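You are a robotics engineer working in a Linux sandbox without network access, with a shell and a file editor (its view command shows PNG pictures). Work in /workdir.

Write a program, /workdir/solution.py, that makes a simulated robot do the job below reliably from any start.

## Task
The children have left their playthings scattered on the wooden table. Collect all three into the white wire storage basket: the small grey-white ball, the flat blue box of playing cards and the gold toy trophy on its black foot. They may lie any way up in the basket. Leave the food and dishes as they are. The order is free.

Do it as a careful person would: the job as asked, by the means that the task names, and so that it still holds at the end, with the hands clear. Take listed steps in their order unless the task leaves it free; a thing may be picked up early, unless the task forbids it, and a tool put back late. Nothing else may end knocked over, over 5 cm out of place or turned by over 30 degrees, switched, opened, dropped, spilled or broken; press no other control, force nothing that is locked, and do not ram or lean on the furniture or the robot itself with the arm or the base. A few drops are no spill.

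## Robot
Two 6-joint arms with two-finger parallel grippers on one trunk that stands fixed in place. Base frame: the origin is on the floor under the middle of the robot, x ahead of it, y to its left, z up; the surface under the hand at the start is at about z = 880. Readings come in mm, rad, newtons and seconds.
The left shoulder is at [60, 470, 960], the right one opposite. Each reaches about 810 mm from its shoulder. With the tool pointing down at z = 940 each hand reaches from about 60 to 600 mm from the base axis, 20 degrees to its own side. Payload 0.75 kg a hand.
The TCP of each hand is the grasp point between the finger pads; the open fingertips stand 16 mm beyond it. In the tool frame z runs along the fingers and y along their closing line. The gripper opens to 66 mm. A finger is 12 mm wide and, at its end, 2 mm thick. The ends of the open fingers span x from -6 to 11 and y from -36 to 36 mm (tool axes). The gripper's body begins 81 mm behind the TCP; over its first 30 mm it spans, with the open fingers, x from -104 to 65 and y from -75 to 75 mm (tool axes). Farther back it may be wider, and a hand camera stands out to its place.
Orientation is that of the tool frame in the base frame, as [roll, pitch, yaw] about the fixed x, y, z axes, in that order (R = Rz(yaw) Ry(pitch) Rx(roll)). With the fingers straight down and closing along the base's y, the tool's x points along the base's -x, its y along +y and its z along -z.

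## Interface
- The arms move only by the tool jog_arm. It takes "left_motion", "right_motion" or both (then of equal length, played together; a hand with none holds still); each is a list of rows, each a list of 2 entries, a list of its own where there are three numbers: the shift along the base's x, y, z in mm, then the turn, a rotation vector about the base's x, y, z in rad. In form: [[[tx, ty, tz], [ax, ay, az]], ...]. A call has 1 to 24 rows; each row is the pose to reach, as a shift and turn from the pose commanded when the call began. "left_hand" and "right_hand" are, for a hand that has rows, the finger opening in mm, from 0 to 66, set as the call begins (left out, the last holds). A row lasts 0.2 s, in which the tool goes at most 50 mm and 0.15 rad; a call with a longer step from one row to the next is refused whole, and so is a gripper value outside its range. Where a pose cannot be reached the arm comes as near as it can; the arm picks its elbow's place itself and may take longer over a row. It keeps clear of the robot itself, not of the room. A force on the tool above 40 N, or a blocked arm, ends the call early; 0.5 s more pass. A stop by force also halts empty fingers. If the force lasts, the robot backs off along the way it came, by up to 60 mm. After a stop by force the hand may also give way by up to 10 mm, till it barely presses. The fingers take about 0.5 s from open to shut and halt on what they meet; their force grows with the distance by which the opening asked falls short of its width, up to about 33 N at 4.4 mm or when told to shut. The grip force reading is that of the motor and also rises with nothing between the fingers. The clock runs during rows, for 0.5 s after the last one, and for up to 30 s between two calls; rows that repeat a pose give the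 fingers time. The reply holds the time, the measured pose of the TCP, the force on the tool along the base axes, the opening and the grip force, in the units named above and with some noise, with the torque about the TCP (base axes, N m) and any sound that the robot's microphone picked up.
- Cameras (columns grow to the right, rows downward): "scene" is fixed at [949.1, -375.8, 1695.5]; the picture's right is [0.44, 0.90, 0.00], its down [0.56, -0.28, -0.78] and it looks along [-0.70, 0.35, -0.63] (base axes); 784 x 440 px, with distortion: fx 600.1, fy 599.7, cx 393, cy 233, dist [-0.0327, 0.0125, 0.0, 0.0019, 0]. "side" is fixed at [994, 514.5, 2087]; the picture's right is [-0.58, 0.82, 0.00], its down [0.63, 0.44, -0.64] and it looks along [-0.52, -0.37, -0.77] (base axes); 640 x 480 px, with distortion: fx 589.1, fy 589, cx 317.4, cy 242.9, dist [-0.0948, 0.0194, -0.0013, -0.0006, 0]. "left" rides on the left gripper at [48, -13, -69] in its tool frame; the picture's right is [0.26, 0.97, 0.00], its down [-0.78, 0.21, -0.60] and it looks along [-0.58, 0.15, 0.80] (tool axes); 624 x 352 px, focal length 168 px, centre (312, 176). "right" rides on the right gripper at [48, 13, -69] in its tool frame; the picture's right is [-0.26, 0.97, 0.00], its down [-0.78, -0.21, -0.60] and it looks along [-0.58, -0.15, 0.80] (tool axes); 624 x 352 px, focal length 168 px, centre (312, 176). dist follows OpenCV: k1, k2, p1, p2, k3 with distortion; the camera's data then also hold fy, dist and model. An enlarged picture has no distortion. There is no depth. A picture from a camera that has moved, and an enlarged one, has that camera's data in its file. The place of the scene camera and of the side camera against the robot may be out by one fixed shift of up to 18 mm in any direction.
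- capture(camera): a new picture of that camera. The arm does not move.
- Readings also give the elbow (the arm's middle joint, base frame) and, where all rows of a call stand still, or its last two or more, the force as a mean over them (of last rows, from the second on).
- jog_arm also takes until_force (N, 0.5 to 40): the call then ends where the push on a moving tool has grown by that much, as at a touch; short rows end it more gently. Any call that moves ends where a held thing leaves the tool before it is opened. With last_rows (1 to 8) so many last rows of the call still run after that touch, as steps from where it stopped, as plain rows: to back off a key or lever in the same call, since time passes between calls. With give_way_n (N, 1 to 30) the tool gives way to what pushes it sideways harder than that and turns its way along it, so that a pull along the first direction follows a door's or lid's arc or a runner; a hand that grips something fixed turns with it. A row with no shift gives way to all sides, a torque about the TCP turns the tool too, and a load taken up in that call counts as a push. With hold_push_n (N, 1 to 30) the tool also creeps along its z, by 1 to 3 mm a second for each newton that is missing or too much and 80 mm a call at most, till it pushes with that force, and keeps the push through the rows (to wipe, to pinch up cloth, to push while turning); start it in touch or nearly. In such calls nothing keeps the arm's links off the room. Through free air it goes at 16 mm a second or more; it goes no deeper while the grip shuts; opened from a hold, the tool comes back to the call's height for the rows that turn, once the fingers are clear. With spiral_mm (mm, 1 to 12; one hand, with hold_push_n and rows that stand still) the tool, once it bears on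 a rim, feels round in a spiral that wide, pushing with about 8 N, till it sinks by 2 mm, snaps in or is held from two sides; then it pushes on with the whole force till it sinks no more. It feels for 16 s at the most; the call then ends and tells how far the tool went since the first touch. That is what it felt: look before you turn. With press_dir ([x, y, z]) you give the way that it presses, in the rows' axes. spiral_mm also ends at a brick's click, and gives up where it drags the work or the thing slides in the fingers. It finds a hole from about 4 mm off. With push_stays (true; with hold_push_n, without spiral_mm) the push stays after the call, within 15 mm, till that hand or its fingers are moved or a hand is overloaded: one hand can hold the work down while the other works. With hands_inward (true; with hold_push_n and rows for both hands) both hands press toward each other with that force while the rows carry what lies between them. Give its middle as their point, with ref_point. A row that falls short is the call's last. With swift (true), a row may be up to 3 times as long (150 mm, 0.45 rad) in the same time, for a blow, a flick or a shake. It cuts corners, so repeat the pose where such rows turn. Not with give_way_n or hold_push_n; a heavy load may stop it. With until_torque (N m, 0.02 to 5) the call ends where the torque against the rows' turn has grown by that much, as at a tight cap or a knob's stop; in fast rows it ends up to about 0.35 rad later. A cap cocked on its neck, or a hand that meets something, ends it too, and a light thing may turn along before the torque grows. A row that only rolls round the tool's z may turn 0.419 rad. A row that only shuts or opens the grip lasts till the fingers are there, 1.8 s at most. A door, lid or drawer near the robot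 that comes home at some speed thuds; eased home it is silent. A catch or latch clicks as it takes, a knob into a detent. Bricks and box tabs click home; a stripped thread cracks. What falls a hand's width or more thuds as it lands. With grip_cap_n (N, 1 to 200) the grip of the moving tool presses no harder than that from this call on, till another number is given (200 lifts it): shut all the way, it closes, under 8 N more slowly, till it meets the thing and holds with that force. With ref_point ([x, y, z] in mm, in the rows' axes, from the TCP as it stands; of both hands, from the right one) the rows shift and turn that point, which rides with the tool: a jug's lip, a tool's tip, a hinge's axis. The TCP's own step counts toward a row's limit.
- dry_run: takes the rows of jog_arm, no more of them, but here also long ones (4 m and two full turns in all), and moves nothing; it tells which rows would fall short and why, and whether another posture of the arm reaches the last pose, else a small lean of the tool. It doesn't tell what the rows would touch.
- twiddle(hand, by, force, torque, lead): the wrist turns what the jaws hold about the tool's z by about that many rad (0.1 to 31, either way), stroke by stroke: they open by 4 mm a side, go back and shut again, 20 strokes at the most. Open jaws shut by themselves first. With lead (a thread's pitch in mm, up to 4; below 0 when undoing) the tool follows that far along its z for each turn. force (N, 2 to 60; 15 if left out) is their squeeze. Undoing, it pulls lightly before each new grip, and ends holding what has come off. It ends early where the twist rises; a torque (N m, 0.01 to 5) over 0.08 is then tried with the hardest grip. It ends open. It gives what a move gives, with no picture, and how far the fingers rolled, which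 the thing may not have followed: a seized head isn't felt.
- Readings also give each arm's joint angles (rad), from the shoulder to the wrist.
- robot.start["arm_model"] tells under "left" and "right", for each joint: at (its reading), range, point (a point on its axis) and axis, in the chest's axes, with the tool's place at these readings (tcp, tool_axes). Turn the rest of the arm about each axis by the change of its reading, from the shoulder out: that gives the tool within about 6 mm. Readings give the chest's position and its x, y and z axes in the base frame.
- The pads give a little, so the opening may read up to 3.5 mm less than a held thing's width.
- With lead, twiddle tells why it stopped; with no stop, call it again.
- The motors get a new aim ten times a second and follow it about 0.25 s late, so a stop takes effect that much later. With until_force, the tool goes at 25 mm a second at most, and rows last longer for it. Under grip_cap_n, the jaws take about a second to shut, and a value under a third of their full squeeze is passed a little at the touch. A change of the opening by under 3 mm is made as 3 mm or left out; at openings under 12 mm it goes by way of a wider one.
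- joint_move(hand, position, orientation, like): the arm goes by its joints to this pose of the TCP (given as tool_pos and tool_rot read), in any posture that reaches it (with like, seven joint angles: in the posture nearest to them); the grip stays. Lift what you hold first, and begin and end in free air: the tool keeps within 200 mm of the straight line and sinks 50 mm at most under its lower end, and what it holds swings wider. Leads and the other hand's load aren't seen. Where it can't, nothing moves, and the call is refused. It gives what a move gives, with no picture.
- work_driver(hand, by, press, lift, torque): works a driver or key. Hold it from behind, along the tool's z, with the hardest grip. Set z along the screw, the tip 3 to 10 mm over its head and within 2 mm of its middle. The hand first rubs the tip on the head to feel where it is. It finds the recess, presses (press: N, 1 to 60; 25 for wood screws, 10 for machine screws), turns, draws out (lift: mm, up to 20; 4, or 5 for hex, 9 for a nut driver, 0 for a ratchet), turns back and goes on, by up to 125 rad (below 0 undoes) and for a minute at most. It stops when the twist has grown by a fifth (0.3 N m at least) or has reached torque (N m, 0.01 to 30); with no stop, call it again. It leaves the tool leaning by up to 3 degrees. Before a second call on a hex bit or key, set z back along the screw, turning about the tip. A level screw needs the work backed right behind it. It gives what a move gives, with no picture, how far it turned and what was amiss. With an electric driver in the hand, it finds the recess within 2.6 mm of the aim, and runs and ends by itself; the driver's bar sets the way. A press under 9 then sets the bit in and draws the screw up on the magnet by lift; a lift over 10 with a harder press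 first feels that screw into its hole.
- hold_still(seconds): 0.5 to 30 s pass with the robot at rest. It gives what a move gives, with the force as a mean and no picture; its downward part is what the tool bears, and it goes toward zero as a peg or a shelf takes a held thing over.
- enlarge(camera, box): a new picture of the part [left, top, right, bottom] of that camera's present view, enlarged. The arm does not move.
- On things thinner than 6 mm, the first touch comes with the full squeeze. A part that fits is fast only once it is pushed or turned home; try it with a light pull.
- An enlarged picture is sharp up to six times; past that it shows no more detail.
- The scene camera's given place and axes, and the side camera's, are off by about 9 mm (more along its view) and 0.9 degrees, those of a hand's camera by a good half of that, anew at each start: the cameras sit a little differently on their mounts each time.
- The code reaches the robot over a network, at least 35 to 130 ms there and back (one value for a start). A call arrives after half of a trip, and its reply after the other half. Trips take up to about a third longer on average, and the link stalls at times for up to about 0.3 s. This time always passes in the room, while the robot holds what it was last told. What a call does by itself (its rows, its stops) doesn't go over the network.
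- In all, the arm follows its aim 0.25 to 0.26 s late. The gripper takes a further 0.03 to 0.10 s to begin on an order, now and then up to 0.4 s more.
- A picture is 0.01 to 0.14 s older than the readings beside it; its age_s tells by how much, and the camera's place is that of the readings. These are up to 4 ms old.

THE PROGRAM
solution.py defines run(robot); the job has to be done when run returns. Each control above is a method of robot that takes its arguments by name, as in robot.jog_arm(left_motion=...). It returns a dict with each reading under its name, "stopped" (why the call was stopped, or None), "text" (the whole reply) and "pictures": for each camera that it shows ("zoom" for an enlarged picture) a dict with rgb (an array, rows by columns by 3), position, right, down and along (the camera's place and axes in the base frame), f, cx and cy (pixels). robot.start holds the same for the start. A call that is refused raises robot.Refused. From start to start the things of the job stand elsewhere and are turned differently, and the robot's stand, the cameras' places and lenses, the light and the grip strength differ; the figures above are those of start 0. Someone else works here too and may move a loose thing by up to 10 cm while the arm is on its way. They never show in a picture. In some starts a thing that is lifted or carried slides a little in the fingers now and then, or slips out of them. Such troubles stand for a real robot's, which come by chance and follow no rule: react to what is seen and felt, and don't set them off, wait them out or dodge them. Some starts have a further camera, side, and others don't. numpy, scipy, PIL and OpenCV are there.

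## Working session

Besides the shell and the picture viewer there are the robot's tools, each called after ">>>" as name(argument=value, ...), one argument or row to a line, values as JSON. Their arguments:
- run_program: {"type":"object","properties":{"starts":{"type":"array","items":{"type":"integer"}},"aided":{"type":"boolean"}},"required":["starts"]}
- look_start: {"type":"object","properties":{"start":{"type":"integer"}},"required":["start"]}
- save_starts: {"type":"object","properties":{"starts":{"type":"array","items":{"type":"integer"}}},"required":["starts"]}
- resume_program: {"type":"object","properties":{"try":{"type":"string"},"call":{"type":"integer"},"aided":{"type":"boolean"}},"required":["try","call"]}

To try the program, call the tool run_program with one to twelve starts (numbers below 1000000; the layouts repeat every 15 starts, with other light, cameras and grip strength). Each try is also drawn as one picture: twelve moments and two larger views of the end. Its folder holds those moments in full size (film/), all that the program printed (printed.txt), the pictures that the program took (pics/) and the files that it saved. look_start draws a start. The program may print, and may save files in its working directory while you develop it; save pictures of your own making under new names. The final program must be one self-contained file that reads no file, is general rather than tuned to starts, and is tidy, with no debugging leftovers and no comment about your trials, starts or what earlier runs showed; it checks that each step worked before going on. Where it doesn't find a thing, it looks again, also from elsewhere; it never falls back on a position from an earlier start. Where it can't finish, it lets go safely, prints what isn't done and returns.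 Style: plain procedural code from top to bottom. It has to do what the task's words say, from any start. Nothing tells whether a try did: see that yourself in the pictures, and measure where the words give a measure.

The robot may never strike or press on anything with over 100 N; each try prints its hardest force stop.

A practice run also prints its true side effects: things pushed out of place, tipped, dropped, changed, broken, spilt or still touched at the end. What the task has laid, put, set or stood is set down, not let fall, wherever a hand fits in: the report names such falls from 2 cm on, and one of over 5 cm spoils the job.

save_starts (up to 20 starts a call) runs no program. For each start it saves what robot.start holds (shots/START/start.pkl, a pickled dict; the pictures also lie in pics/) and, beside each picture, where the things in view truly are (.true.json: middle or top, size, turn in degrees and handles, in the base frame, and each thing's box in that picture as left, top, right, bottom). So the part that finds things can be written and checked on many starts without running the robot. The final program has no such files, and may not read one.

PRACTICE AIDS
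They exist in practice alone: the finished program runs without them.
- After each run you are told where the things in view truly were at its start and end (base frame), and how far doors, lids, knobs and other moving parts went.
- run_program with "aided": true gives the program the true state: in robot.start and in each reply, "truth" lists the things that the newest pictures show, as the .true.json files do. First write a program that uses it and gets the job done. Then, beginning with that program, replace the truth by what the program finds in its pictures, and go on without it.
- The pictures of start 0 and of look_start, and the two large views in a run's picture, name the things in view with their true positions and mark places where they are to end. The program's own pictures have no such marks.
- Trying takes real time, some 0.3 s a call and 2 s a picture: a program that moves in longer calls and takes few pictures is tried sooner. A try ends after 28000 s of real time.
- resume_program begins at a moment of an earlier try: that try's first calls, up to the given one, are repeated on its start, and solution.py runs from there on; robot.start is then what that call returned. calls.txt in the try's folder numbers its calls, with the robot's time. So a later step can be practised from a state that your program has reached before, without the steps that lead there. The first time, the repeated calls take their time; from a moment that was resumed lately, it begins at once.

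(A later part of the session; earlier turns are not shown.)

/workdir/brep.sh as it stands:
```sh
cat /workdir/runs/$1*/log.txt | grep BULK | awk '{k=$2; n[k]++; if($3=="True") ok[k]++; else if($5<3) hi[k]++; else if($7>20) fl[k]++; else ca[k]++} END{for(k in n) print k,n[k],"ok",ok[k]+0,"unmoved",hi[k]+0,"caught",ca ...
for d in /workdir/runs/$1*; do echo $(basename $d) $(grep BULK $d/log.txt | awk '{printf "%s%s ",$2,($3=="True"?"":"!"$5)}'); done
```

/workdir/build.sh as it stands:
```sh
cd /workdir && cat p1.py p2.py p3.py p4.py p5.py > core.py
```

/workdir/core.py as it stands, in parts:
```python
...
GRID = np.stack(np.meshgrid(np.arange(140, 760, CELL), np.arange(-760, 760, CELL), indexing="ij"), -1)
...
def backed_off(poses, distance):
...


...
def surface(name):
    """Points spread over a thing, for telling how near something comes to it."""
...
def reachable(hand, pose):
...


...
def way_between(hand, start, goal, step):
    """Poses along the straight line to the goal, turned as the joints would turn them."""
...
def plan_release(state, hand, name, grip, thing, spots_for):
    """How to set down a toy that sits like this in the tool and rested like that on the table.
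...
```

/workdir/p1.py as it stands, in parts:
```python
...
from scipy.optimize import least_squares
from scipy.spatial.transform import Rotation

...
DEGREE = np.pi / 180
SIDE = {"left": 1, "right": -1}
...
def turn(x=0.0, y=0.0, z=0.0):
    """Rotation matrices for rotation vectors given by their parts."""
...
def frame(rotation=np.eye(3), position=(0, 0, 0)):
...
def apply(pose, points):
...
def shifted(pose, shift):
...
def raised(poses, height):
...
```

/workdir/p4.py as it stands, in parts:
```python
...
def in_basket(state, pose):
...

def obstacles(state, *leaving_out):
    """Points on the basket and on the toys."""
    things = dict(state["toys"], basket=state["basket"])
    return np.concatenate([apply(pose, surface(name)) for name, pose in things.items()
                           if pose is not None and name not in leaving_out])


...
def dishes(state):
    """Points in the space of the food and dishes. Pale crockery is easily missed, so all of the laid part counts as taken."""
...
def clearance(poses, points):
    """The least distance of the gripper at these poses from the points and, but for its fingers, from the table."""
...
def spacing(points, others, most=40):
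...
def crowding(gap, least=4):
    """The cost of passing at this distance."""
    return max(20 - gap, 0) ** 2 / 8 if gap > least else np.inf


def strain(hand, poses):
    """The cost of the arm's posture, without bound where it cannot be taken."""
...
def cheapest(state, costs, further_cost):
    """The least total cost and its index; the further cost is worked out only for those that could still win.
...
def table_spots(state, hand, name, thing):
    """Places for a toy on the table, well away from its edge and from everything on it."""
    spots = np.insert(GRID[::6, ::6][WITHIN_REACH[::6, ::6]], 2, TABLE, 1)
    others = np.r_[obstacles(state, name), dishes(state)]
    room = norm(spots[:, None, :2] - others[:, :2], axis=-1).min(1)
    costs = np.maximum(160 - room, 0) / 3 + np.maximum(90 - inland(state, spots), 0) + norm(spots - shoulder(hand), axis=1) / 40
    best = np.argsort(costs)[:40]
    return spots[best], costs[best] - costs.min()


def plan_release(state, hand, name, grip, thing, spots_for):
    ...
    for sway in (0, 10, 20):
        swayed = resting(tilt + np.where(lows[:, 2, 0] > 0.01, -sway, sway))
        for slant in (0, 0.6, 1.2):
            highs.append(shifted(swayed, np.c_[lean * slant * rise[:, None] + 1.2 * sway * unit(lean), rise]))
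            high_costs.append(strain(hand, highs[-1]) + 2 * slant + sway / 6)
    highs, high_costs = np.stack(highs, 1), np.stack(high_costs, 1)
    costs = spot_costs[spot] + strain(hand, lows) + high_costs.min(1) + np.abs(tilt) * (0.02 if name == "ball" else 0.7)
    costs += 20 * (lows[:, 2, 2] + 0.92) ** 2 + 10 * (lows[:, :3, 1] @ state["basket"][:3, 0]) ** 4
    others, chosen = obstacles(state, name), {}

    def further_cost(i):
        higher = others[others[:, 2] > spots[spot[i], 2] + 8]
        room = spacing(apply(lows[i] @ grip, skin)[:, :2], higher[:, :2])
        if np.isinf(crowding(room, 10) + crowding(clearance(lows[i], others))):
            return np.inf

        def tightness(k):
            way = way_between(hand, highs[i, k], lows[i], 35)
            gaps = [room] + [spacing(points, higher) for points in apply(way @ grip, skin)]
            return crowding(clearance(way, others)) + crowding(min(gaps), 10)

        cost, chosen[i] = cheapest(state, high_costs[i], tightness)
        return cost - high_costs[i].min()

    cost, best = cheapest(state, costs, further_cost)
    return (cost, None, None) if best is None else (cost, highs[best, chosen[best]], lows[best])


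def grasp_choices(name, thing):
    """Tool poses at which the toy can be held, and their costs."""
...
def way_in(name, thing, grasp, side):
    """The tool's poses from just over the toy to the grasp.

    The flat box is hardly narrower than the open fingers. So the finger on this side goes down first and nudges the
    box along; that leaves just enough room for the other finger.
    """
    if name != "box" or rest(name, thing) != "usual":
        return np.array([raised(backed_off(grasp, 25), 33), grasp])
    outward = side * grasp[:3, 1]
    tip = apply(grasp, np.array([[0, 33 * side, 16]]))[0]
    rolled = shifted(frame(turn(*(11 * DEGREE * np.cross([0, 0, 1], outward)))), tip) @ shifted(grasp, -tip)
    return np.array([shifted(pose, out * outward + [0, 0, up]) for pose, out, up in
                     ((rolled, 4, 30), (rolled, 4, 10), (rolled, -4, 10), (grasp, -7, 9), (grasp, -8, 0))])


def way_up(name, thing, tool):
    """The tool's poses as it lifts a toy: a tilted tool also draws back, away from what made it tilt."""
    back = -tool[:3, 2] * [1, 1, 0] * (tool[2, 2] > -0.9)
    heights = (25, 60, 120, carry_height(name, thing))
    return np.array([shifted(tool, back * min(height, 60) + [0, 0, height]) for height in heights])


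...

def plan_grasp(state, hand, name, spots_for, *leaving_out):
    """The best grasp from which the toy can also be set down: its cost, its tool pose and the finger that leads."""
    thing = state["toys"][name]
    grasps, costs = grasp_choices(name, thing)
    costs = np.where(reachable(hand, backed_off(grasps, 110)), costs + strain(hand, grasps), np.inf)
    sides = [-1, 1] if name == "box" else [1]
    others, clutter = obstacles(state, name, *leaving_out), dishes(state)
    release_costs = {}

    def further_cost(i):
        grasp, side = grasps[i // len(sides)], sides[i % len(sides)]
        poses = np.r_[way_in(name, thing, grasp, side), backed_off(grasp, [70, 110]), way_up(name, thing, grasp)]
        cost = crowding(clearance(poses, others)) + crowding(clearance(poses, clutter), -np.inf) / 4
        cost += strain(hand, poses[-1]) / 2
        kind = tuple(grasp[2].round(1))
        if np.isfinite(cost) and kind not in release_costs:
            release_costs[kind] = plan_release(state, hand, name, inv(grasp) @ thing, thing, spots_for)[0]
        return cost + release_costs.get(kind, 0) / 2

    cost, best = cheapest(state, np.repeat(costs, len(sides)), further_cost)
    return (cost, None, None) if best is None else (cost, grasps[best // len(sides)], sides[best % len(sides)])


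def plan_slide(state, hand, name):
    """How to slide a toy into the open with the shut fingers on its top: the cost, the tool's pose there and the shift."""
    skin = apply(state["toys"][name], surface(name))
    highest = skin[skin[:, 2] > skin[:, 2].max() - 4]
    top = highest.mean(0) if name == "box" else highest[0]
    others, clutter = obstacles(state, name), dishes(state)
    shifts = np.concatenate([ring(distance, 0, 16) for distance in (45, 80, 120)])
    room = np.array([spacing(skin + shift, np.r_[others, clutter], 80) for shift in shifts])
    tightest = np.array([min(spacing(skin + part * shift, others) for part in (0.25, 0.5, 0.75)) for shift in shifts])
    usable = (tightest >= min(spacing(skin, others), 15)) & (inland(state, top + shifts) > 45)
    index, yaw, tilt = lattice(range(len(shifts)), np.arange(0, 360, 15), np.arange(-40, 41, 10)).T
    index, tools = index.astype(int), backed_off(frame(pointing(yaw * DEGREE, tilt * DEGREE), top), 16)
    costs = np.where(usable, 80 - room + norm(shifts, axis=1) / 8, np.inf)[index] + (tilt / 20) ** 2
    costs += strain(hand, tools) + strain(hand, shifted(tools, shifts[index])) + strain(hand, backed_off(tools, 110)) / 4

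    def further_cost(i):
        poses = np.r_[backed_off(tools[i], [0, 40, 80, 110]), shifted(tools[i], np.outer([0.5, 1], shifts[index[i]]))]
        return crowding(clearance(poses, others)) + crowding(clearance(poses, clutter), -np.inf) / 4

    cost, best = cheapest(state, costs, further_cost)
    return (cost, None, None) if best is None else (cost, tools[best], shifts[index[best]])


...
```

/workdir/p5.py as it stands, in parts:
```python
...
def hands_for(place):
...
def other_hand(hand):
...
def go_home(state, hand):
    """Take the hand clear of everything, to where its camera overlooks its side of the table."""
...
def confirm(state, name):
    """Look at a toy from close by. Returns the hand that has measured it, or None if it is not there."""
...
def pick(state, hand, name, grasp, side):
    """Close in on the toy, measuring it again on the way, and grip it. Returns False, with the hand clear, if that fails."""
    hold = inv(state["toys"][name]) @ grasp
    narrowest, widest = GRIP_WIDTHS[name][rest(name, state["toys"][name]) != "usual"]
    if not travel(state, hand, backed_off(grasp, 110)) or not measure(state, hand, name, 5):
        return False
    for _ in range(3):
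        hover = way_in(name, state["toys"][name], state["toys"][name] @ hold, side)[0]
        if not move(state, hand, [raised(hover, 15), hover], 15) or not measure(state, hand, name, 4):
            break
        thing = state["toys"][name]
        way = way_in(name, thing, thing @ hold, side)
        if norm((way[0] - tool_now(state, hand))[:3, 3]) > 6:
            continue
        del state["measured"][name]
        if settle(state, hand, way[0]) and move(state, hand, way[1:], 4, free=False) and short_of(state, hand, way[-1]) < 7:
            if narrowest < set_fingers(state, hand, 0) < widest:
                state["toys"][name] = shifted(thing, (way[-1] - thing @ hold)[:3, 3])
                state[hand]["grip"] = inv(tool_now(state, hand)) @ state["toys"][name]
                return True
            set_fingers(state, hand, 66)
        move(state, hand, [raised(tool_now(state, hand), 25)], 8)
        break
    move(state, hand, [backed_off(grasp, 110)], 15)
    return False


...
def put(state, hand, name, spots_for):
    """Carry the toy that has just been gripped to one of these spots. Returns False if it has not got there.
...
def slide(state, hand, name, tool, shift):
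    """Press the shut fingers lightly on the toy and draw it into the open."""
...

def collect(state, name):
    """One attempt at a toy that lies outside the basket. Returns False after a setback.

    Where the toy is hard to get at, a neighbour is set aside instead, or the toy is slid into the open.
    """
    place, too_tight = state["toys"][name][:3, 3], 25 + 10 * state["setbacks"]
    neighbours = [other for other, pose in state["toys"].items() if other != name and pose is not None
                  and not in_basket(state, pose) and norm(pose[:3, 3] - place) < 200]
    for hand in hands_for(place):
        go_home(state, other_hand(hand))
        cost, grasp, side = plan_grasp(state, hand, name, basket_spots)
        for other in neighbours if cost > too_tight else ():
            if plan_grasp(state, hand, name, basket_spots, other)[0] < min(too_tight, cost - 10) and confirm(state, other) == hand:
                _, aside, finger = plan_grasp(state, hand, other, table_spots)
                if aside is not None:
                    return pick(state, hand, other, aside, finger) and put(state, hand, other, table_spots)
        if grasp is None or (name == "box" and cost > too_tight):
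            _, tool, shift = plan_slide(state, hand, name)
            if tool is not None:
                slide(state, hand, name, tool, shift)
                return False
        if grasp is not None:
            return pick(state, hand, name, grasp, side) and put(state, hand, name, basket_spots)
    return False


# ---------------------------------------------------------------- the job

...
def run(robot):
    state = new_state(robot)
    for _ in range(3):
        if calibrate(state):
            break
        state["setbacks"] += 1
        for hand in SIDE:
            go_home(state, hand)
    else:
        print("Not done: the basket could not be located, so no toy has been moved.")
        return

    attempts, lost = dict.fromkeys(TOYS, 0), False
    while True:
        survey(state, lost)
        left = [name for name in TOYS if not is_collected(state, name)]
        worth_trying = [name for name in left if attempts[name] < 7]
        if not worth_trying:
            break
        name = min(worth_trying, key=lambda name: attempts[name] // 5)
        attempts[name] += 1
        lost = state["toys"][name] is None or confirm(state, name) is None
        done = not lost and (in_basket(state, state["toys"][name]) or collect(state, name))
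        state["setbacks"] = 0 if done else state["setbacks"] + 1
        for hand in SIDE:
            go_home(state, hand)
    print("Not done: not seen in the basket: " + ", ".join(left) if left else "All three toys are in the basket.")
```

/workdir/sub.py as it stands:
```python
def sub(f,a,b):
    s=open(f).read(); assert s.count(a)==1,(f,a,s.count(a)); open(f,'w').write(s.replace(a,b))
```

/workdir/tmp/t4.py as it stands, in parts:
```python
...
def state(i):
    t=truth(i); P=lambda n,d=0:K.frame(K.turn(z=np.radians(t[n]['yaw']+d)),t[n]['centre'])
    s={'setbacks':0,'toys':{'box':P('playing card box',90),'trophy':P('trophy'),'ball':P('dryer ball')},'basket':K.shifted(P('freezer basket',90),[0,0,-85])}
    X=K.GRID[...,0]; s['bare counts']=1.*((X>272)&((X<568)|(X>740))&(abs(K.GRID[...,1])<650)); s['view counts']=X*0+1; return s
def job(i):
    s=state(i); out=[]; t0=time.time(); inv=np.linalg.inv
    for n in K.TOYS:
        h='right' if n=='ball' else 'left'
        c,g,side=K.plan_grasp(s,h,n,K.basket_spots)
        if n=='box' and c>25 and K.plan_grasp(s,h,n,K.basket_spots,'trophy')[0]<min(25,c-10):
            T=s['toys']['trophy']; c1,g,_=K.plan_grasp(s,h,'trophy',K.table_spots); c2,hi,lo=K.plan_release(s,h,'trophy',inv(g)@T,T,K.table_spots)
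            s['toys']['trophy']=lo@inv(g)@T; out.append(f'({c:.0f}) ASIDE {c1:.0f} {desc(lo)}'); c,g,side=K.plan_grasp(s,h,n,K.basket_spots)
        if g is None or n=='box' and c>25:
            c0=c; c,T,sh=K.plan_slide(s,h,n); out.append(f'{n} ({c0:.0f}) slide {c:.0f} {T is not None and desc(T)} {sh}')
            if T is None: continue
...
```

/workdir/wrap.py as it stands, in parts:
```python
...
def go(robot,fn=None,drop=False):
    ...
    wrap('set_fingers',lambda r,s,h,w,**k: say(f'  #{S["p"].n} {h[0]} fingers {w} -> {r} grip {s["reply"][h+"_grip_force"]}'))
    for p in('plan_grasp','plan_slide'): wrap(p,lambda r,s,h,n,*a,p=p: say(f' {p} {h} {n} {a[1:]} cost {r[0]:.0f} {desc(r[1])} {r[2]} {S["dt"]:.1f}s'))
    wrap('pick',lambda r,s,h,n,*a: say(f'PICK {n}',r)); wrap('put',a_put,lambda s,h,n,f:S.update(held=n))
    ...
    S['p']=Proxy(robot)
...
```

```bash
cd /workdir; sh brep.sh 026 | cut -c1-260; grep -h BULK runs/026*/log.txt | grep -E 'stand|lost|none'
```

```text
stand 22 ok 18 unmoved 0 caught 0 flip 4
F2 13 ok 13 unmoved 0 caught 0 flip 0
F-2 13 ok 13 unmoved 0 caught 0 flip 0
F5 13 ok 10 unmoved 2 caught 0 flip 1
F-3.5 9 ok 8 unmoved 0 caught 1 flip 0
F-5 13 ok 8 unmoved 0 caught 1 flip 4
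F3.5 13 ok 13 unmoved 0 caught 0 flip 0
026_start1002 F-5!86 F-3.5 F-2 F2 F3.5 F5 F-5!9 stand F-2 F2 F3.5 F5 F-5 F-3.5 F-2 F2 F3.5 F5 F-5 F-3.5!9 F-2 F2 F3.5 F5
026_start1018 F-5!10 stand F-2 F2 F3.5 F5 F-5!8 stand F-2 F2 F3.5 F5 F-5 F-3.5 F-2 F2 F3.5 F5 F-5!9 stand F-2 F2 F3.5 F5!2
026_start1023 F-5 F-3.5 F-2 F2 F3.5 F5!7 stand stand stand stand stand stand!7 stand stand stand stand stand stand!5 stand stand stand stand stand!6 stand!3
026_start120 F-5 F-3.5 F-2 F2 F3.5 F5!1 F-5 F-3.5 F-2 F2 F3.5 F5 F-5 F-3.5 F-2 F2 F3.5 F5 F-5 F-3.5 F-2 F2 F3.5 F5
BULK stand True moved 1 t 90 w 65.8 18.5 tilt 10 side 1 call 170
BULK stand True moved 4 t 90 w 65.6 18.4 tilt 0 side 1 call 92
BULK stand True moved 1 t 90 w 66.0 18.4 tilt 0 side -1 call 176
BULK stand True moved 1 t 90 w 66.0 18.4 tilt 0 side 1 call 343
BULK stand True moved 0 t 90 w 66.0 18.8 tilt 30 side 1 call 158
BULK stand True moved 6 t 180 w 65.8 63.1 tilt 30 side -1 call 180
BULK stand True moved 11 t 180 w 66.0 63.1 tilt 30 side 1 call 200
BULK stand True moved 6 t 180 w 66.0 63.1 tilt 30 side 1 call 222
BULK stand True moved 6 t 180 w 66.0 63.1 tilt 20 side -1 call 242
BULK stand False moved 7 t 180 w 66.0 66.0 tilt 10 side -1 call 263
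BULK stand True moved 10 t 180 w 66.0 63.1 tilt 0 side 1 call 282
BULK stand True moved 7 t 180 w 66.0 63.1 tilt 30 side 1 call 305
BULK stand True moved 3 t 180 w 66.0 63.3 tilt 0 side -1 call 326
BULK stand True moved 11 t 180 w 66.0 63.1 tilt 10 side -1 call 349
BULK stand True moved 6 t 180 w 66.0 63.1 tilt 0 side 1 call 371
BULK stand False moved 5 t 180 w 66.0 66.0 tilt 30 side -1 call 394
BULK stand True moved 8 t 180 w 66.0 63.1 tilt 20 side -1 call 413
BULK stand True moved 6 t 180 w 66.0 63.1 tilt 20 side -1 call 435
BULK stand True moved 7 t 180 w 66.0 63.1 tilt 10 side -1 call 455
BULK stand True moved 4 t 180 w 66.0 63.1 tilt 20 side -1 call 475
BULK stand False moved 6 t 180 w 66.0 66.0 tilt 30 side 1 call 498
BULK stand False moved 3 t 180 w 66.0 66.0 tilt 30 side -1 call 518
```

```bash
cd /workdir && sed -n '/PUT box/,$p' runs/023_start111/log.txt | grep -E 'plan_|PUT|mv.*w1[0-9]' | cut -c1-160 | head -30; grep -h 'plan_grasp left trophy' runs/023_start100*/log.txt
```

```text
PUT box True baske (454,-25,894 y92 t-0 u1.00) [true [451, -27, 896] y-179.0 t0]
 plan_grasp left trophy () cost inf None None 86.4s
 plan_slide left trophy () cost 6 (445,493,952 y-0 t-0 u-1.00) [ 41.6 -17.2   0. ] 0.0s
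 plan_grasp left trophy () cost inf None None 55.0s
 plan_slide left trophy () cost 6 (458,484,952 y-0 t-0 u-1.00) [-41.6 -17.2   0. ] 0.0s
 plan_grasp left trophy () cost inf None None 52.9s
 plan_slide left trophy () cost 6 (452,478,950 y-0 t-0 u-1.00) [-17.2  41.6   0. ] 0.0s
 plan_grasp left trophy () cost 49 (422,549,905 y-67 t20 u-0.94) 1 72.8s
  #182 l mv (425,548,932 y-67 t20 u-0.94) e[-2.3 -3.1 -6.3] F[ -1.   0. -15.] w16.4  [true [421, 553, 928] y-159.0 t91]
  #183 l mv (425,548,1137 y-67 t20 u-0.94) e[ 0.4  1.  -3.6] F[-16.  -7. -16.] w16.4  [true [424, 558, 1136] y-158.0 t91]
  #186 l mv (456,25,1182 y-74 t52 u-0.61) e[-0.1 -1.4 -2. ] F[-22.  20. -20.] w16.4  [true [450, 33, 1174] y149.0 t123]
  #192 l mv (462,5,991 y-74 t35 u-0.81) e[ 0.1 -1.3  1.1] F[-1.  1.  2.] w16.4  [true [454, 14, 990] y167.0 t107]
  #198 l mv (463,3,979 y-74 t35 u-0.82) e[-0.2 -0.7 -0.5] F[ 5. -4.  5.] w16.4  [true [454, 12, 977] y168.0 t106]
  #199 l mv (463,2,966 y-74 t33 u-0.84) e[-0.8  0.2  0.2] F[-21.  21.  -9.] w16.4  [true [454, 12, 965] y170.0 t105]
  #200 l mv (463,1,953 y-74 t32 u-0.85) e[-1.5  0.2  0.2] F[-18.  20.  -5.] w16.4  [true [454, 12, 952] y171.0 t104]
PUT trophy True baske (458,17,929 y106 t82 u-0.13) [true [455, 10, 927] y180.0 t98]
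 plan_grasp left trophy () cost 7 (498,311,1014 y-60 t30 u-0.87) 1 0.8s
 plan_grasp left trophy () cost 35 (436,652,907 y95 t10 u-0.98) 1 128.8s
 plan_grasp left trophy () cost 1 (382,306,1014 y-30 t10 u-0.98) 1 0.1s
 plan_grasp left trophy () cost 44 (379,498,906 y92 t40 u-0.77) 1 96.5s
```

```bash
cd /workdir && cat > tmp/e4.py <<'E'
import sys; sys.path.insert(0,'/workdir')
from sub import sub
s=open('p4.py').read()
a=s.index("    outward = side * grasp[:3, 1]"); b=s.index("def way_up")
s=s[:a]+'''    outward, tip = side * grasp[:3, 1], apply(grasp, np.array([[0, 33 * side, 16]]))[0]
    roll, out, up = np.array([[10, 4, 30], [10, 4, 12.5], [10, -4, 12.5], [2, -7, 12.5], [0, -8, 0]]).T
    rolled = frame(turn(*np.outer(np.cross([0, 0, 1], outward), roll * DEGREE))) @ shifted(grasp, -tip)
    return raised(shifted(rolled, tip + np.outer(out, outward)), up)


'''+s[b:]
open('p4.py','w').write(s)
sub('p4.py','''    The flat box is hardly narrower than the open fingers. So the finger on this side goes down first and nudges the
    box along; that leaves just enough room for the other finger.
''','''    The flat box is hardly narrower than the open fingers. So the finger on this side dips just under its top and
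    nudges it along; that leaves just enough room for the other finger.
''')
sub('p1.py','from scipy.spatial.transform','from scipy.spatial import KDTree\nfrom scipy.spatial.transform')
sub('p4.py','''    return max(20 - gap, 0) ** 2 / 8 if gap > least else np.inf''','''    return np.where(gap > least, np.maximum(20 - gap, 0) ** 2 / 8, np.inf)''')
s=open('p4.py').read()
a=s.index("    others, chosen = obstacles(state, name), {}"); b=s.index("    cost, best = cheapest(state, costs, further_cost)\n    return (cost, None, None) if best is None else (cost, highs")
s=s[:a]+'''    others, chosen = obstacles(state, name), {}
    higher = {level: others[others[:, 2] > level + 8] for level in spots[:, 2]}
    for level, points in higher.items():
        part = (spots[spot, 2] == level) & np.isfinite(costs)
        footprints = apply(lows[part] @ grip, skin)[..., :2]
        costs[part] += crowding(KDTree(points[:, :2]).query(footprints, distance_upper_bound=20)[0].min(1), 10)

    def further_cost(i):
        if np.isinf(crowding(clearance(lows[i], others))):
            return np.inf

        def tightness(k):
            way = way_between(hand, highs[i, k], lows[i], 35)
            gap = min(spacing(points, higher[spots[spot[i], 2]]) for points in apply(way[:-1] @ grip, skin))
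            return crowding(clearance(way, others)) + crowding(gap, 10)

        cost, chosen[i] = cheapest(state, high_costs[i], tightness)
        return cost - high_costs[i].min()

'''+s[b:]
open('p4.py','w').write(s)
sub('p4.py','def plan_grasp(state, hand, name, spots_for, *leaving_out):','def plan_grasp(state, hand, name, spots_for):')
sub('p4.py','obstacles(state, name, *leaving_out), dishes','obstacles(state, name), dishes')
sub('p4.py','def obstacles(state, *leaving_out):','def obstacles(state, leaving_out=None):')
sub('p4.py','name not in leaving_out','name != leaving_out')
s=open('p5.py').read()
a=s.index("def collect("); b=s.index("# ---------------------------------------------------------------- the job")
s=s[:a]+'''def set_aside(state, name):
    """Move a toy that is in the way to a free place on the table. Returns False if it has not got there."""
    for hand in SIDE:
        go_home(state, hand)
    hand = confirm(state, name)
    if hand is None:
        return False
    _, grasp, side = plan_grasp(state, hand, name, table_spots)
    return grasp is not None and pick(state, hand, name, grasp, side) and put(state, hand, name, table_spots)


def collect(state, name):
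    """One attempt at a toy that lies outside the basket. Returns False after a setback.

    Where the toy is hard to get at or has no room, another toy is set aside instead, or it is slid into the open.
    """
    place, too_tight = state["toys"][name][:3, 3], 25 + 10 * state["setbacks"]
    others = [(other, pose) for other, pose in state["toys"].items() if other != name and pose is not None]
    for hand in hands_for(place):
        go_home(state, other_hand(hand))
        cost, grasp, side = plan_grasp(state, hand, name, basket_spots)
        for other, pose in others if cost > too_tight else ():
            if grasp is None if in_basket(state, pose) else norm(pose[:3, 3] - place) < 200:
                without = dict(state, toys={**state["toys"], other: None})
                if plan_grasp(without, hand, name, basket_spots)[0] < min(too_tight + 20, cost - 10):
                    return set_aside(state, other)
        if grasp is None or (name == "box" and cost > too_tight):
            _, tool, shift = plan_slide(state, hand, name)
            if tool is not None:
                slide(state, hand, name, tool, shift)
                return False
        if grasp is not None:
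            return pick(state, hand, name, grasp, side) and put(state, hand, name, basket_spots)
    return False


'''+s[b:]
open('p5.py','w').write(s)
sub('p5.py','''    hold = inv(state["toys"][name]) @ grasp
''','''    hold = inv(state["toys"][name]) @ raised(grasp, (0, 2, -2)[state["setbacks"] % 3])
''')
sub('p5.py','''measuring it again on the way, and grip it. Returns False, with the hand clear, if that fails."""''','''measuring it again on the way, and grip it. Returns False, with the hand clear, if that fails.

    After a setback the grasp is tried a little higher or lower.
    """''')
sub('p5.py','attempts[name] < 7]','attempts[name] < 12]')
sub('p5.py','attempts[name] // 5','attempts[name] // 6')
sub('wrap.py',"{n} {a[1:]} cost","{n} {[k for k,v in s['toys'].items() if v is None]} cost")
sub('tmp/t4.py',"K.plan_grasp(s,h,n,K.basket_spots,'trophy')","K.plan_grasp(dict(s,toys={**s['toys'],'trophy':None}),h,n,K.basket_spots)")
E
python3 tmp/e4.py; sh build.sh; OMP_NUM_THREADS=1 python3 tmp/t4.py 2>&1 | tail -50 | cut -c1-250 | sed 's/ba [^|]*|//'
```

```text
0 | 8s |  bo 3 y-96 t20)>1 y-84 t20) u[10. -0. 16.] b0.71 | tr 9 y-15 t20)>15 y-84 t20) u[100.  -0.  82.] b0.74
1 | 8s |  (inf) ASIDE 1 (380,536,1012 y75 t10) | bo 7 y-29 t30)>12 y-90 t30) u[-20.  -0.  16.] b0.62 | tr 13 -75 t-20)>20 105 t-20) u[-110.   -0.   82.] b0.60
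2 | 9s |  bo 8 -154 t20)>6 y-90 t20) u[-20.   0.  16.] b0.81 | tr 5  y-0 t10)>9 y-90 t10) u[-110.    0.   82.] b0.73
3 | 3s |  bo 4 y-67 t20)>6 y-78 t20) u[-20.   0.  16.] b0.76 | tr 5 y-15 t10)>10 y-78 t10) u[-110.    0.   82.] b0.71
4 | 3s |  bo 2 y-18 t20)>3 y-81 t20) u[10. -0. 16.] b0.82 | tr 5 y-15 t10)>5 y-51 t10) u[100.   0.  82.] b0.84
5 | 5s |  bo 6 y-51 t30)>5 y-90 t30) u[-20.   0.  16.] b0.68 | tr 6 y-30 t10)>12 y-60 t10) u[-110.    0.   82.] b0.76
6 | 8s |  bo 10 y-90 t30)>11 y-75 t30) u[-10.  20.  16.] b0.80 | tr 14 y-60 t20)>22 y-45 t20) u[-100.    0.   82.] b0.72
7 | 6s |  bo 14 -152 t-0)>22 y-90 t22) u[-10.   0.  33.] b0.77 | tr 11 180 t-20)>11 y90 t-20) u[-120.    0.   82.] b0.66
8 | 10s |  box (inf) slide 17 (477,337,915 y15 t20) [-120.    0.    0.] | bo 3 y-87 t20)>2 y-81 t20) u[10.  0. 16.] b0.83 | tr 11  y-0 t20)>15 y-81 t20) u[100.   0.  81.] b0.81
9 | 9s |  bo 3  y34 t10)>5 y-81 t10) u[-30.  -0.  16.] b0.76 | tr 8 150 t-20)>6 y99 t-20) u[-120.    0.   82.] b0.83
10 | 3s |  bo 4 y-77 t20)>5 y-91 t20) u[10. -0. 16.] b0.83 | tr 14 165 t-30)>16 y89 t-30) u[110.   0.  82.] b0.94
11 | 6s |  bo 2 y-16 t30)>3 y-90 t30) u[-10.   0.  17.] b0.87 | tr 7 y-15 t10)>6 y-75 t10) u[-100.    0.   82.] b0.71
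12 | 10s |  bo 10 y-73 t30)>12 y-90 t30) u[-30.   0.  16.] b0.61 | tr 9 y-30 t10)>18 y-75 t10) u[-120.  -20.   82.] b0.72
13 | 11s |  bo 6  y31 t20)>10 y-90 t20) u[-30.   0.  16.] b0.85 | tr 19 120 t-30)>16 y90 t-30) u[-120.    0.   82.] b0.88
14 | 7s |  bo 3  y14 t-0)>4 y-85 t-0) u[-10.  -0.  16.] b0.76 | tr 8  y-0 t30)>12  y35 t30) u[-120.   -0.   82.] b0.68
```

```bash
cd /workdir && python3 - <<'E'
from sub import sub
sub('p5.py','''    for hand in SIDE:
        go_home(state, hand)
    hand = confirm(state, name)
''','''    for hand in SIDE:
        go_home(state, hand)
    state["delivered"].discard(name)
    hand = confirm(state, name)
''')
E
sh build.sh; cat > tmp/t6.py <<'E'
import sys,time; sys.path.insert(0,'/workdir'); sys.path.insert(0,'/workdir/tmp')
import t4,numpy as np; K=t4.K
from multiprocessing import Pool
inv=np.linalg.inv
def job(k):
    i=[0,2,3,4,5,6,7,9,10,11,12,13,14][k%13]; s=t4.state(i); r=np.random.default_rng(k); B=s['basket']; t0=time.time()
    s['toys']['ball']=B@K.frame(position=[r.uniform(-140,140),r.uniform(-60,60),37]); out=[f"L{i} ball{(inv(B)@s['toys']['ball'])[:2,3].round()}"]
    todo=['box','trophy']
    if k%2:
        while True:
            P=B@K.frame(K.turn(z=r.uniform(0,3.2)),[r.uniform(-120,120),r.uniform(-45,45),16.5])
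            if np.linalg.norm((P-s['toys']['ball'])[:2,3])>85: break
        s['toys']['box']=P; todo=['trophy']; out.append(f"box{(inv(B)@P)[:2,3].round()}")
    for n in todo:
        c,g,side=K.plan_grasp(s,'left',n,K.basket_spots)
        if g is None:
            for o in ('ball','box'):
                if o!=n and K.in_basket(s,s['toys'][o]):
                    h=K.hands_for(s['toys'][o][:3,3])[0]
                    out.append(f"{n} INF wo {o} {K.plan_grasp(dict(s,toys={**s['toys'],o:None}),'left',n,K.basket_spots)[0]:.0f} aside {K.plan_grasp(s,h,o,K.table_spots)[0]:.0f}")
            break
        c2,hi,lo=K.plan_release(s,'left',n,inv(g)@s['toys'][n],s['toys'][n],K.basket_spots); s['toys'][n]=lo@inv(g)@s['toys'][n]
        out.append(f"{n[:2]} {c:.0f}>{c2:.0f} u{(inv(B)@s['toys'][n])[:3,3].round()}")
    return ' '.join(out)+f' {time.time()-t0:.0f}s'
if __name__=='__main__':
    s=t4.state(8); print('L8',K.plan_grasp(dict(s,toys={**s['toys'],'trophy':None}),'left','box',K.basket_spots)[0])
    with Pool(2) as p: print('\n'.join(p.map(job,range(39),1)))
E
OMP_NUM_THREADS=1 timeout 570 python3 tmp/t6.py | sed 's/\.//g; s/  */ /g'
```

```text
L8 42217347241077775
L0 ball[ 38 -28] bo 26>46 u[-90 -0 16] tr 10>7 u[120 0 82] 7s
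L2 ball[ 3 54] box[108 -17] tr 3>5 u[-100 0 82] 1s
L3 ball[-67 -24] bo 37>62 u[10 20 33] tr 11>22 u[-130 20 82] 5s
L4 ball[-116 -32] box[ 20 -37] tr 6>11 u[80 20 81] 2s
L5 ball[124 1] bo 5>5 u[-10 0 16] tr 5>9 u[-100 0 82] 3s
L6 ball[85 37] box[-51 -40] tr 19>29 u[-80 40 81] 1s
L7 ball[ 11 -19] bo 38>70 u[-100 0 16] tr 24>45 u[-100 0 102] 8s
L9 ball[35 48] box[-66 -18] tr 24>44 u[100 -0 82] 1s
L10 ball[-48 58] bo 8>7 u[ 10 -20 17] tr 14>16 u[110 0 82] 5s
L11 ball[104 -26] box[-15 -1] tr 9>9 u[-110 -0 82] 2s
L12 ball[128 -35] bo 7>5 u[-10 0 16] tr 5>10 u[-100 -0 82] 4s
L13 ball[-104 -0] box[ 29 -12] tr 33>46 u[130 0 82] 1s
L14 ball[-70 54] bo 10>17 u[20 -0 16] tr 9>17 u[-90 -20 82] 8s
L0 ball[102 43] box[-57 -38] tr 8>12 u[ 90 -40 82] 2s
L2 ball[ 93 -17] bo 6>2 u[-10 0 16] tr 3>6 u[-100 0 82] 3s
L3 ball[54 38] box[-109 6] tr 16>28 u[-30 -0 82] 1s
L4 ball[19 -8] bo 48>94 u[100 20 16] tr 24>45 u[100 20 101] 6s
L5 ball[ 97 -41] box[-32 -26] tr 8>16 u[-120 -0 82] 2s
L6 ball[-28 26] box INF wo ball 9 aside 30 7s
L7 ball[-22 51] box[-106 -17] tr 25>47 u[-110 -20 102] 2s
L9 ball[-62 -5] bo 18>33 u[30 0 26] tr 18>34 u[-140 0 82] 5s
L10 ball[79 13] box[-99 12] tr 21>38 u[ 10 -20 81] 1s
L11 ball[-37 -36] bo 30>58 u[90 20 17] tr 7>13 u[-90 20 82] 4s
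L12 ball[54 17] box[-93 14] tr 26>49 u[-100 20 101] 2s
L13 ball[-48 -11] bo 25>44 u[110 0 16] tr 20>18 u[-120 20 82] 6s
L14 ball[-95 -60] box[118 26] tr 5>9 u[-90 20 82] 1s
L0 ball[ -2 -32] bo 27>46 u[110 -0 16] tr 23>42 u[110 -0 101] 8s
L2 ball[ 55 -22] box[-42 39] tr 6>12 u[-130 0 82] 2s
L3 ball[99 46] bo 4>6 u[-20 0 16] tr 5>10 u[-110 0 82] 3s
L4 ball[-126 1] box[-25 -11] tr 5>7 u[90 -0 82] 1s
L5 ball[-74 -9] bo 35>63 u[90 20 26] tr 24>39 u[-10 40 82] 5s
L6 ball[113 -52] box[-7 16] tr 9>12 u[-90 0 82] 1s
L7 ball[-95 9] bo 25>43 u[10 0 33] tr 50>84 u[100 -0 81] 5s
L9 ball[-16 8] box[-103 40] tr 23>44 u[70 -0 82] 1s
L10 ball[-139 45] bo 4>5 u[10 -0 16] tr 14>16 u[110 0 82] 3s
L11 ball[-45 -5] box[107 -36] tr 11>14 u[-130 -20 82] 2s
L12 ball[-89 -12] bo 19>29 u[-0 20 26] tr 37>62 u[100 20 82] 5s
L13 ball[57 19] box[-94 31] tr 24>29 u[-30 -20 82] 2s
L14 ball[ -4 -30] bo 22>42 u[-100 -0 16] tr 23>43 u[-100 -0 102] 9s
```

```bash
cd /workdir && python3 - <<'E'
from sub import sub
sub('p5.py','min(too_tight + 20, cost - 10)','min(too_tight, cost - 10)')
sub('p5.py','25 + 10 * state["setbacks"]','22 + 8 * state["setbacks"]')
s=open('p4.py').read()
a=s.index("def plan_grasp("); b=s.index("def plan_slide")
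s=s[:a]+'''def plan_grasp(state, hand, name, spots_for):
    """The best grasp from which the toy can also be set down: its own cost, its tool pose and the finger that leads."""
    thing, sides = state["toys"][name], [-1, 1] if name == "box" else [1]
    grasps, costs = (np.repeat(part, len(sides), 0) for part in grasp_choices(name, thing))
    costs = np.where(reachable(hand, backed_off(grasps, 110)), costs + strain(hand, grasps), np.inf)
    sides, kinds = np.resize(sides, len(grasps)), [tuple(row) for row in grasps[:, 2].round(1)]
    others, clutter = obstacles(state, name), dishes(state)
    later_costs = {}

    def further_cost(i):
        poses = np.r_[way_in(name, thing, grasps[i], sides[i]), backed_off(grasps[i], [70, 110]), way_up(name, thing, grasps[i])]
        cost = crowding(clearance(poses, others)) + crowding(clearance(poses, clutter), -np.inf) / 4
        cost += strain(hand, poses[-1]) / 2
        if np.isfinite(cost) and kinds[i] not in later_costs:
            later_costs[kinds[i]] = plan_release(state, hand, name, inv(grasps[i]) @ thing, thing, spots_for)[0] / 2
        return cost + later_costs.get(kinds[i], 0)

    cost, best = cheapest(state, costs, further_cost)
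    return (cost, None, None) if best is None else (cost - later_costs[kinds[best]], grasps[best], sides[best])


'''+s[b:]
open('p4.py','w').write(s)
E
sh build.sh; sed -i 's/c>25/c>22/g; s/min(25/min(22/' tmp/t4.py; OMP_NUM_THREADS=1 python3 tmp/t4.py 2>&1 | tail -50 | cut -c1-250 | sed -E 's/ u\[[^]]*\] b[0-9.]*//g'
```

```text
0 | 7s | ba 0  y30 t-0)>7  y66 t-0) | bo 3 y-96 t20)>1 y-84 t20) | tr 2 y-15 t20)>15 y-84 t20)
1 | 8s | ba 2 -90 t-10)>1 8 y90 t5) | (inf) ASIDE 0 (380,536,1012 y75 t10) | bo 1 y-29 t30)>12 y-90 t30) | tr 2 -75 t-20)>20 105 t-20)
2 | 9s | ba 0  y30 t10)>8  y90 t10) | bo 5 -154 t20)>6 y-90 t20) | tr 0  y-0 t10)>9 y-90 t10)
3 | 3s | ba 0  y-0 t-0)>1  y87 t-0) | bo 1 y-67 t20)>6 y-78 t20) | tr 0 y-15 t10)>10 y-78 t10)
4 | 3s | ba 0  y15 t-0)>2  y84 t-0) | bo 0 y-18 t20)>3 y-81 t20) | tr 3 y-15 t10)>5 y-51 t10)
5 | 5s | ba 1  y15 t20)>3 8 y75 t5) | bo 3 y-51 t30)>5 y-90 t30) | tr 0 y-30 t10)>12 y-60 t10)
6 | 8s | ba 0  y15 t-0)>5  y60 t-0) | bo 4 y-90 t30)>11 y-75 t30) | tr 3 y-60 t20)>22 y-45 t20)
7 | 6s | ba 0  y15 t-0)>2  y75 t-0) | bo 3 -152 t-0)>22 y-90 t22) | tr 6 180 t-20)>11 y90 t-20)
8 | 11s | ba 2  y15 t30)>5 9 y69 t0) | box (inf) slide 17 (477,337,915 y15 t20) [-120.    0.    0.] | bo 2 y-87 t20)>2 y-81 t20) | tr 3  y-0 t20)>15 y-81 t20)
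9 | 9s | ba 2  y-0 t20)>10 8 y84 t5) | bo 1  y34 t10)>5 y-81 t10) | tr 5 150 t-20)>6 y99 t-20)
10 | 4s | ba 0  y-0 t-0)>0  y74 t-0) | bo 2 y-77 t20)>5 y-91 t20) | tr 6 165 t-30)>16 y89 t-30)
11 | 6s | ba 0  y30 t-0)>5  y75 t-0) | bo 1 y-16 t30)>3 y-90 t30) | tr 4 y-15 t10)>6 y-75 t10)
12 | 10s | ba 0  y45 t10)>10  y75 t10) | bo 4 y-73 t30)>12 y-90 t30) | tr 0 y-30 t10)>18 y-75 t10)
13 | 10s | ba 2  y30 t30)>10  y90 t15) | bo 1  y31 t20)>10 y-90 t20) | tr 11 120 t-30)>16 y90 t-30)
14 | 6s | ba 0  y45 t-0)>6  y65 t-0) | bo 1  y14 t-0)>4 y-85 t-0) | tr 2  y-0 t30)>12  y35 t30)
```

```bash
cd /workdir && cat > tmp/t7.py <<'E'
import sys,time; sys.path.insert(0,'/workdir'); sys.path.insert(0,'/workdir/tmp')
import t4,numpy as np; K=t4.K
from multiprocessing import Pool
inv=np.linalg.inv
def gap(a,b): return np.linalg.norm(a[:,None,:2]-b[:,:2],axis=-1).min()
def pts(s,n): return K.apply(s['basket'] if n=='basket' else s['toys'][n],K.surface(n))
def sim(s,log):
    """collect() with the physical steps replaced by their planned outcome"""
    K.go_home=lambda *a:None; K.confirm=lambda s,n:K.hands_for(s['toys'][n][:3,3])[0]
    def pick(s,h,n,g,side): s['g']=inv(g)@s['toys'][n]; s['cl']=K.clearance(np.r_[K.way_in(n,s['toys'][n],g,side),K.way_up(n,s['toys'][n],g)],K.dishes(s)); return True
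    def put(s,h,n,f):
        c,hi,lo=K.plan_release(s,h,n,s['g'],s['toys'][n],f)
        if lo is None: log.append(n[:2]+':NOREL'); return False
        s['toys'][n]=lo@s['g']; log.append(f"{n[:2]}{'>table' if f is K.table_spots else ''}{'(%d)'%c if c>30 else ''}{'[dish%d]'%s['cl'] if s['cl']<3 else ''}"); return True
    def slide(s,h,n,t,sh): s['toys'][n]=K.shifted(s['toys'][n],sh); log.append(f'slide-{n[:2]}')
    K.pick,K.put,K.slide=pick,put,slide; s['delivered']=set(); att=dict.fromkeys(K.TOYS,0)
    while True:
        left=[n for n in K.TOYS if not K.in_basket(s,s['toys'][n]) and att[n]<5]
        if not left: break
        n=left[0]; att[n]+=1; k=len(log); done=K.collect(s,n); s['setbacks']=0 if done else s['setbacks']+1
        if len(log)==k: log.append(n[:2]+':NONE')
    return all(K.in_basket(s,p) for p in s['toys'].values())
def job(k):
    r=np.random.default_rng(k); s=t4.state(0); far=r.random()<.2; dx=50*far
    X=K.GRID[...,0]-dx; s['bare counts']=1.*((X>272)&((X<560)|(X>740))&(abs(K.GRID[...,1])<750))
    s['basket']=K.frame(K.turn(z=np.pi/2+r.uniform(-.22,.22)),[r.uniform(365,410)+dx,r.uniform(-100,70),880]); placed=['basket']
    for n,z,sg in (('ball',911,-1),('box',890,1),('trophy',955,1)):
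        while True:
            s['toys'][n]=K.frame(K.turn(z=r.uniform(0,6.3)),[r.uniform(310,500)+dx,sg*r.uniform(150,560),z])
            if not K.in_basket(s,s['toys'][n]) and all(gap(pts(s,n),pts(s,o))>15 for o in placed): break
        placed.append(n)
    d=' '.join(f"{n[:2]}{s['toys'][n][:2,3].round().astype(int)}g{gap(pts(s,n),pts(s,'basket')):.0f}" for n in K.TOYS); log=[]; t0=time.time()
    ok=sim(s,log); return ok,f"{k} {ok} B{s['basket'][:2,3].round().astype(int)} {d} :: {' '.join(log)} {time.time()-t0:.0f}s",log
if __name__=='__main__':
    if len(sys.argv)<2:
        for i in range(15):
            s=t4.state(i); print(i,[(n,s['toys'][n][:2,3].round().astype(int).tolist(),round(gap(pts(s,n),pts(s,'basket')))) for n in K.TOYS],round(gap(pts(s,'box'),pts(s,'trophy'))))
        s['toys']['box']=K.frame(K.turn(x=.6),[400,400,900]); print(K.plan_grasp(s,'left','box',K.basket_spots))
    else:
      with Pool(2) as p:
        for ok,t,log in p.imap(job,eval(sys.argv[1])):
            print(t if log!=['ba','bo','tr'] else '.',flush=True)
E
OMP_NUM_THREADS=1 python3 tmp/t7.py; OMP_NUM_THREADS=1 timeout 3000 python3 tmp/t7.py 'range(120)' > tmp/t7.out 2>&1; grep -c '^\.' tmp/t7.out; grep -v '^\.' tmp/t7.out
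```

```text
0 [('ball', [342, -303], 119), ('box', [376, 403], 112), ('trophy', [481, 332], 65)] 51
1 [('ball', [443, -366], 41), ('box', [376, 210], 67), ('trophy', [382, 306], 183)] 25
2 [('ball', [358, -269], 95), ('box', [362, 332], 43), ('trophy', [428, 481], 208)] 78
3 [('ball', [385, -481], 168), ('box', [314, 364], 207), ('trophy', [428, 340], 195)] 38
4 [('ball', [345, -416], 144), ('box', [322, 262], 65), ('trophy', [452, 333], 148)] 65
5 [('ball', [451, -387], 113), ('box', [336, 374], 176), ('trophy', [366, 266], 93)] 29
6 [('ball', [350, -370], 104), ('box', [353, 322], 135), ('trophy', [428, 216], 44)] 44
7 [('ball', [358, -390], 115), ('box', [316, 242], 60), ('trophy', [440, 255], 82)] 43
8 [('ball', [494, -290], 96), ('box', [482, 338], 79), ('trophy', [510, 434], 200)] 19
9 [('ball', [484, -246], 104), ('box', [354, 395], 84), ('trophy', [487, 458], 171)] 71
10 [('ball', [339, -446], 160), ('box', [317, 359], 178), ('trophy', [492, 271], 123)] 113
11 [('ball', [327, -314], 91), ('box', [363, 377], 141), ('trophy', [469, 366], 143)] 31
12 [('ball', [436, -297], 72), ('box', [388, 433], 190), ('trophy', [380, 317], 96)] 34
13 [('ball', [438, -217], 43), ('box', [367, 473], 179), ('trophy', [495, 314], 49)] 140
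14 [('ball', [421, -368], 206), ('box', [346, 368], 61), ('trophy', [486, 478], 203)] 94
(inf, None, None)
83
4 True B[409 -86] ba[ 382 -479]g168 bo[476 373]g212 tr[487 223]g88 :: ba slide-bo bo tr 11s
6 True B[382 -36] ba[ 430 -426]g163 bo[467 472]g287 tr[349 498]g309 :: ba tr>table bo tr 6s
11 True B[442 -95] ba[ 540 -405]g93 bo[457 422]g269 tr[546 234]g115 :: ba bo tr(66) 6s
12 True B[374 -70] ba[ 354 -425]g123 bo[480 502]g319 tr[413 194]g38 :: ba bo[dish1] tr 5s
14 True B[397  46] ba[ 414 -463]g282 bo[399 385]g96 tr[322 415]g146 :: ba tr>table bo tr 9s
21 True B[397 -85] ba[ 496 -324]g28 bo[492 427]g265 tr[438 557]g417 :: ba[dish-1] slide-bo bo tr 18s
24 True B[391 -14] ba[ 418 -508]g268 bo[451 486]g257 tr[463 397]g191 :: ba tr>table bo tr 5s
31 True B[395 -20] ba[ 496 -274]g34 bo[497 439]g222 tr[441 500]g297 :: ba[dish0] tr>table bo[dish-1] tr 16s
32 True B[432 -45] ba[ 545 -546]g282 bo[518 338]g141 tr[438 376]g198 :: ba tr>table bo tr 8s
35 True B[407  61] ba[ 310 -336]g177 bo[464 521]g217 tr[341 551]g267 :: ba tr>table bo tr 13s
39 True B[371 -48] ba[ 489 -423]g161 bo[435 237]g43 tr[353 348]g173 :: ba tr>table bo tr 7s
40 True B[407 -90] ba[ 485 -345]g36 bo[424 450]g288 tr[331 411]g283 :: ba tr>table bo tr 11s
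49 True B[383   6] ba[ 313 -468]g248 bo[429 303]g50 tr[487 383]g160 :: ba tr>table bo tr 7s
50 True B[390  65] ba[ 433 -177]g22 bo[331 554]g246 tr[400 470]g176 :: ba tr>table bo tr 10s
53 True B[430  59] ba[ 487 -486]g323 bo[550 465]g169 tr[417 396]g115 :: ba tr>table bo tr 13s
54 True B[369  -2] ba[ 397 -424]g198 bo[486 532]g291 tr[456 308]g92 :: ba bo[dish1] tr 5s
61 True B[395  21] ba[ 499 -559]g364 bo[347 431]g172 tr[355 341]g100 :: ba tr>table bo tr 8s
62 True B[400 -51] ba[ 486 -361]g93 bo[467 247]g50 tr[314 238]g74 :: ba bo[dish0] tr 9s
66 True B[368   6] ba[ 397 -523]g304 bo[354 287]g38 tr[357 413]g183 :: ba tr>table bo tr 5s
68 True B[395   6] ba[ 452 -538]g322 bo[419 415]g161 tr[473 476]g244 :: ba tr>table bo tr 10s
72 True B[375 -81] ba[ 369 -385]g74 bo[365 541]g376 tr[376 430]g281 :: ba bo(30) tr 4s
73 True B[377  67] ba[ 316 -500]g346 bo[470 447]g140 tr[330 336]g42 :: ba slide-bo bo tr 11s
74 True B[395  14] ba[ 494 -469]g261 bo[493 403]g159 tr[359 296]g61 :: ba bo[dish1] tr 6s
75 True B[395  16] ba[ 453 -530]g317 bo[497 557]g302 tr[470 315]g83 :: ba slide-bo bo tr 8s
79 True B[407 -94] ba[ 334 -346]g36 bo[330 405]g245 tr[428 196]g66 :: ba bo tr(83) 7s
81 True B[406   4] ba[ 406 -341]g117 bo[446 318]g77 tr[373 435]g203 :: ba bo[dish-2] tr 5s
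85 True B[436 -19] ba[ 394 -365]g122 bo[542 235]g35 tr[369 252]g49 :: ba slide-bo bo tr 5s
90 True B[388 -29] ba[ 334 -437]g181 bo[469 358]g140 tr[441 262]g66 :: ba tr>table bo tr 9s
91 True B[402 -50] ba[ 386 -385]g104 bo[469 513]g311 tr[414 236]g58 :: ba bo[dish-3] tr 8s
93 True B[386 -26] ba[ 321 -549]g297 bo[500 211]g22 tr[472 533]g338 :: ba slide-bo bo tr 5s
96 True B[390 -17] ba[ 483 -245]g18 bo[488 396]g186 tr[340 379]g176 :: ba[dish0] tr>table bo tr 10s
101 True B[400   1] ba[ 485 -506]g282 bo[439 343]g97 tr[377 417]g192 :: ba tr>table bo tr 9s
102 True B[452 -49] ba[ 448 -515]g241 bo[549 249]g60 tr[426 469]g297 :: ba slide-bo bo tr 8s
103 True B[373  46] ba[ 330 -269]g93 bo[443 330]g44 tr[321 528]g254 :: ba bo[dish0] tr 10s
105 True B[369 -14] ba[ 349 -512]g267 bo[426 267]g39 tr[372 361]g145 :: ba slide-bo tr>table bo tr 11s
109 True B[399 -44] ba[ 413 -560]g288 bo[409 423]g233 tr[335 333]g159 :: ba tr>table bo tr 6s
115 True B[389  40] ba[ 332 -407]g220 bo[351 327]g44 tr[392 426]g164 :: ba tr>table bo tr 6s
```

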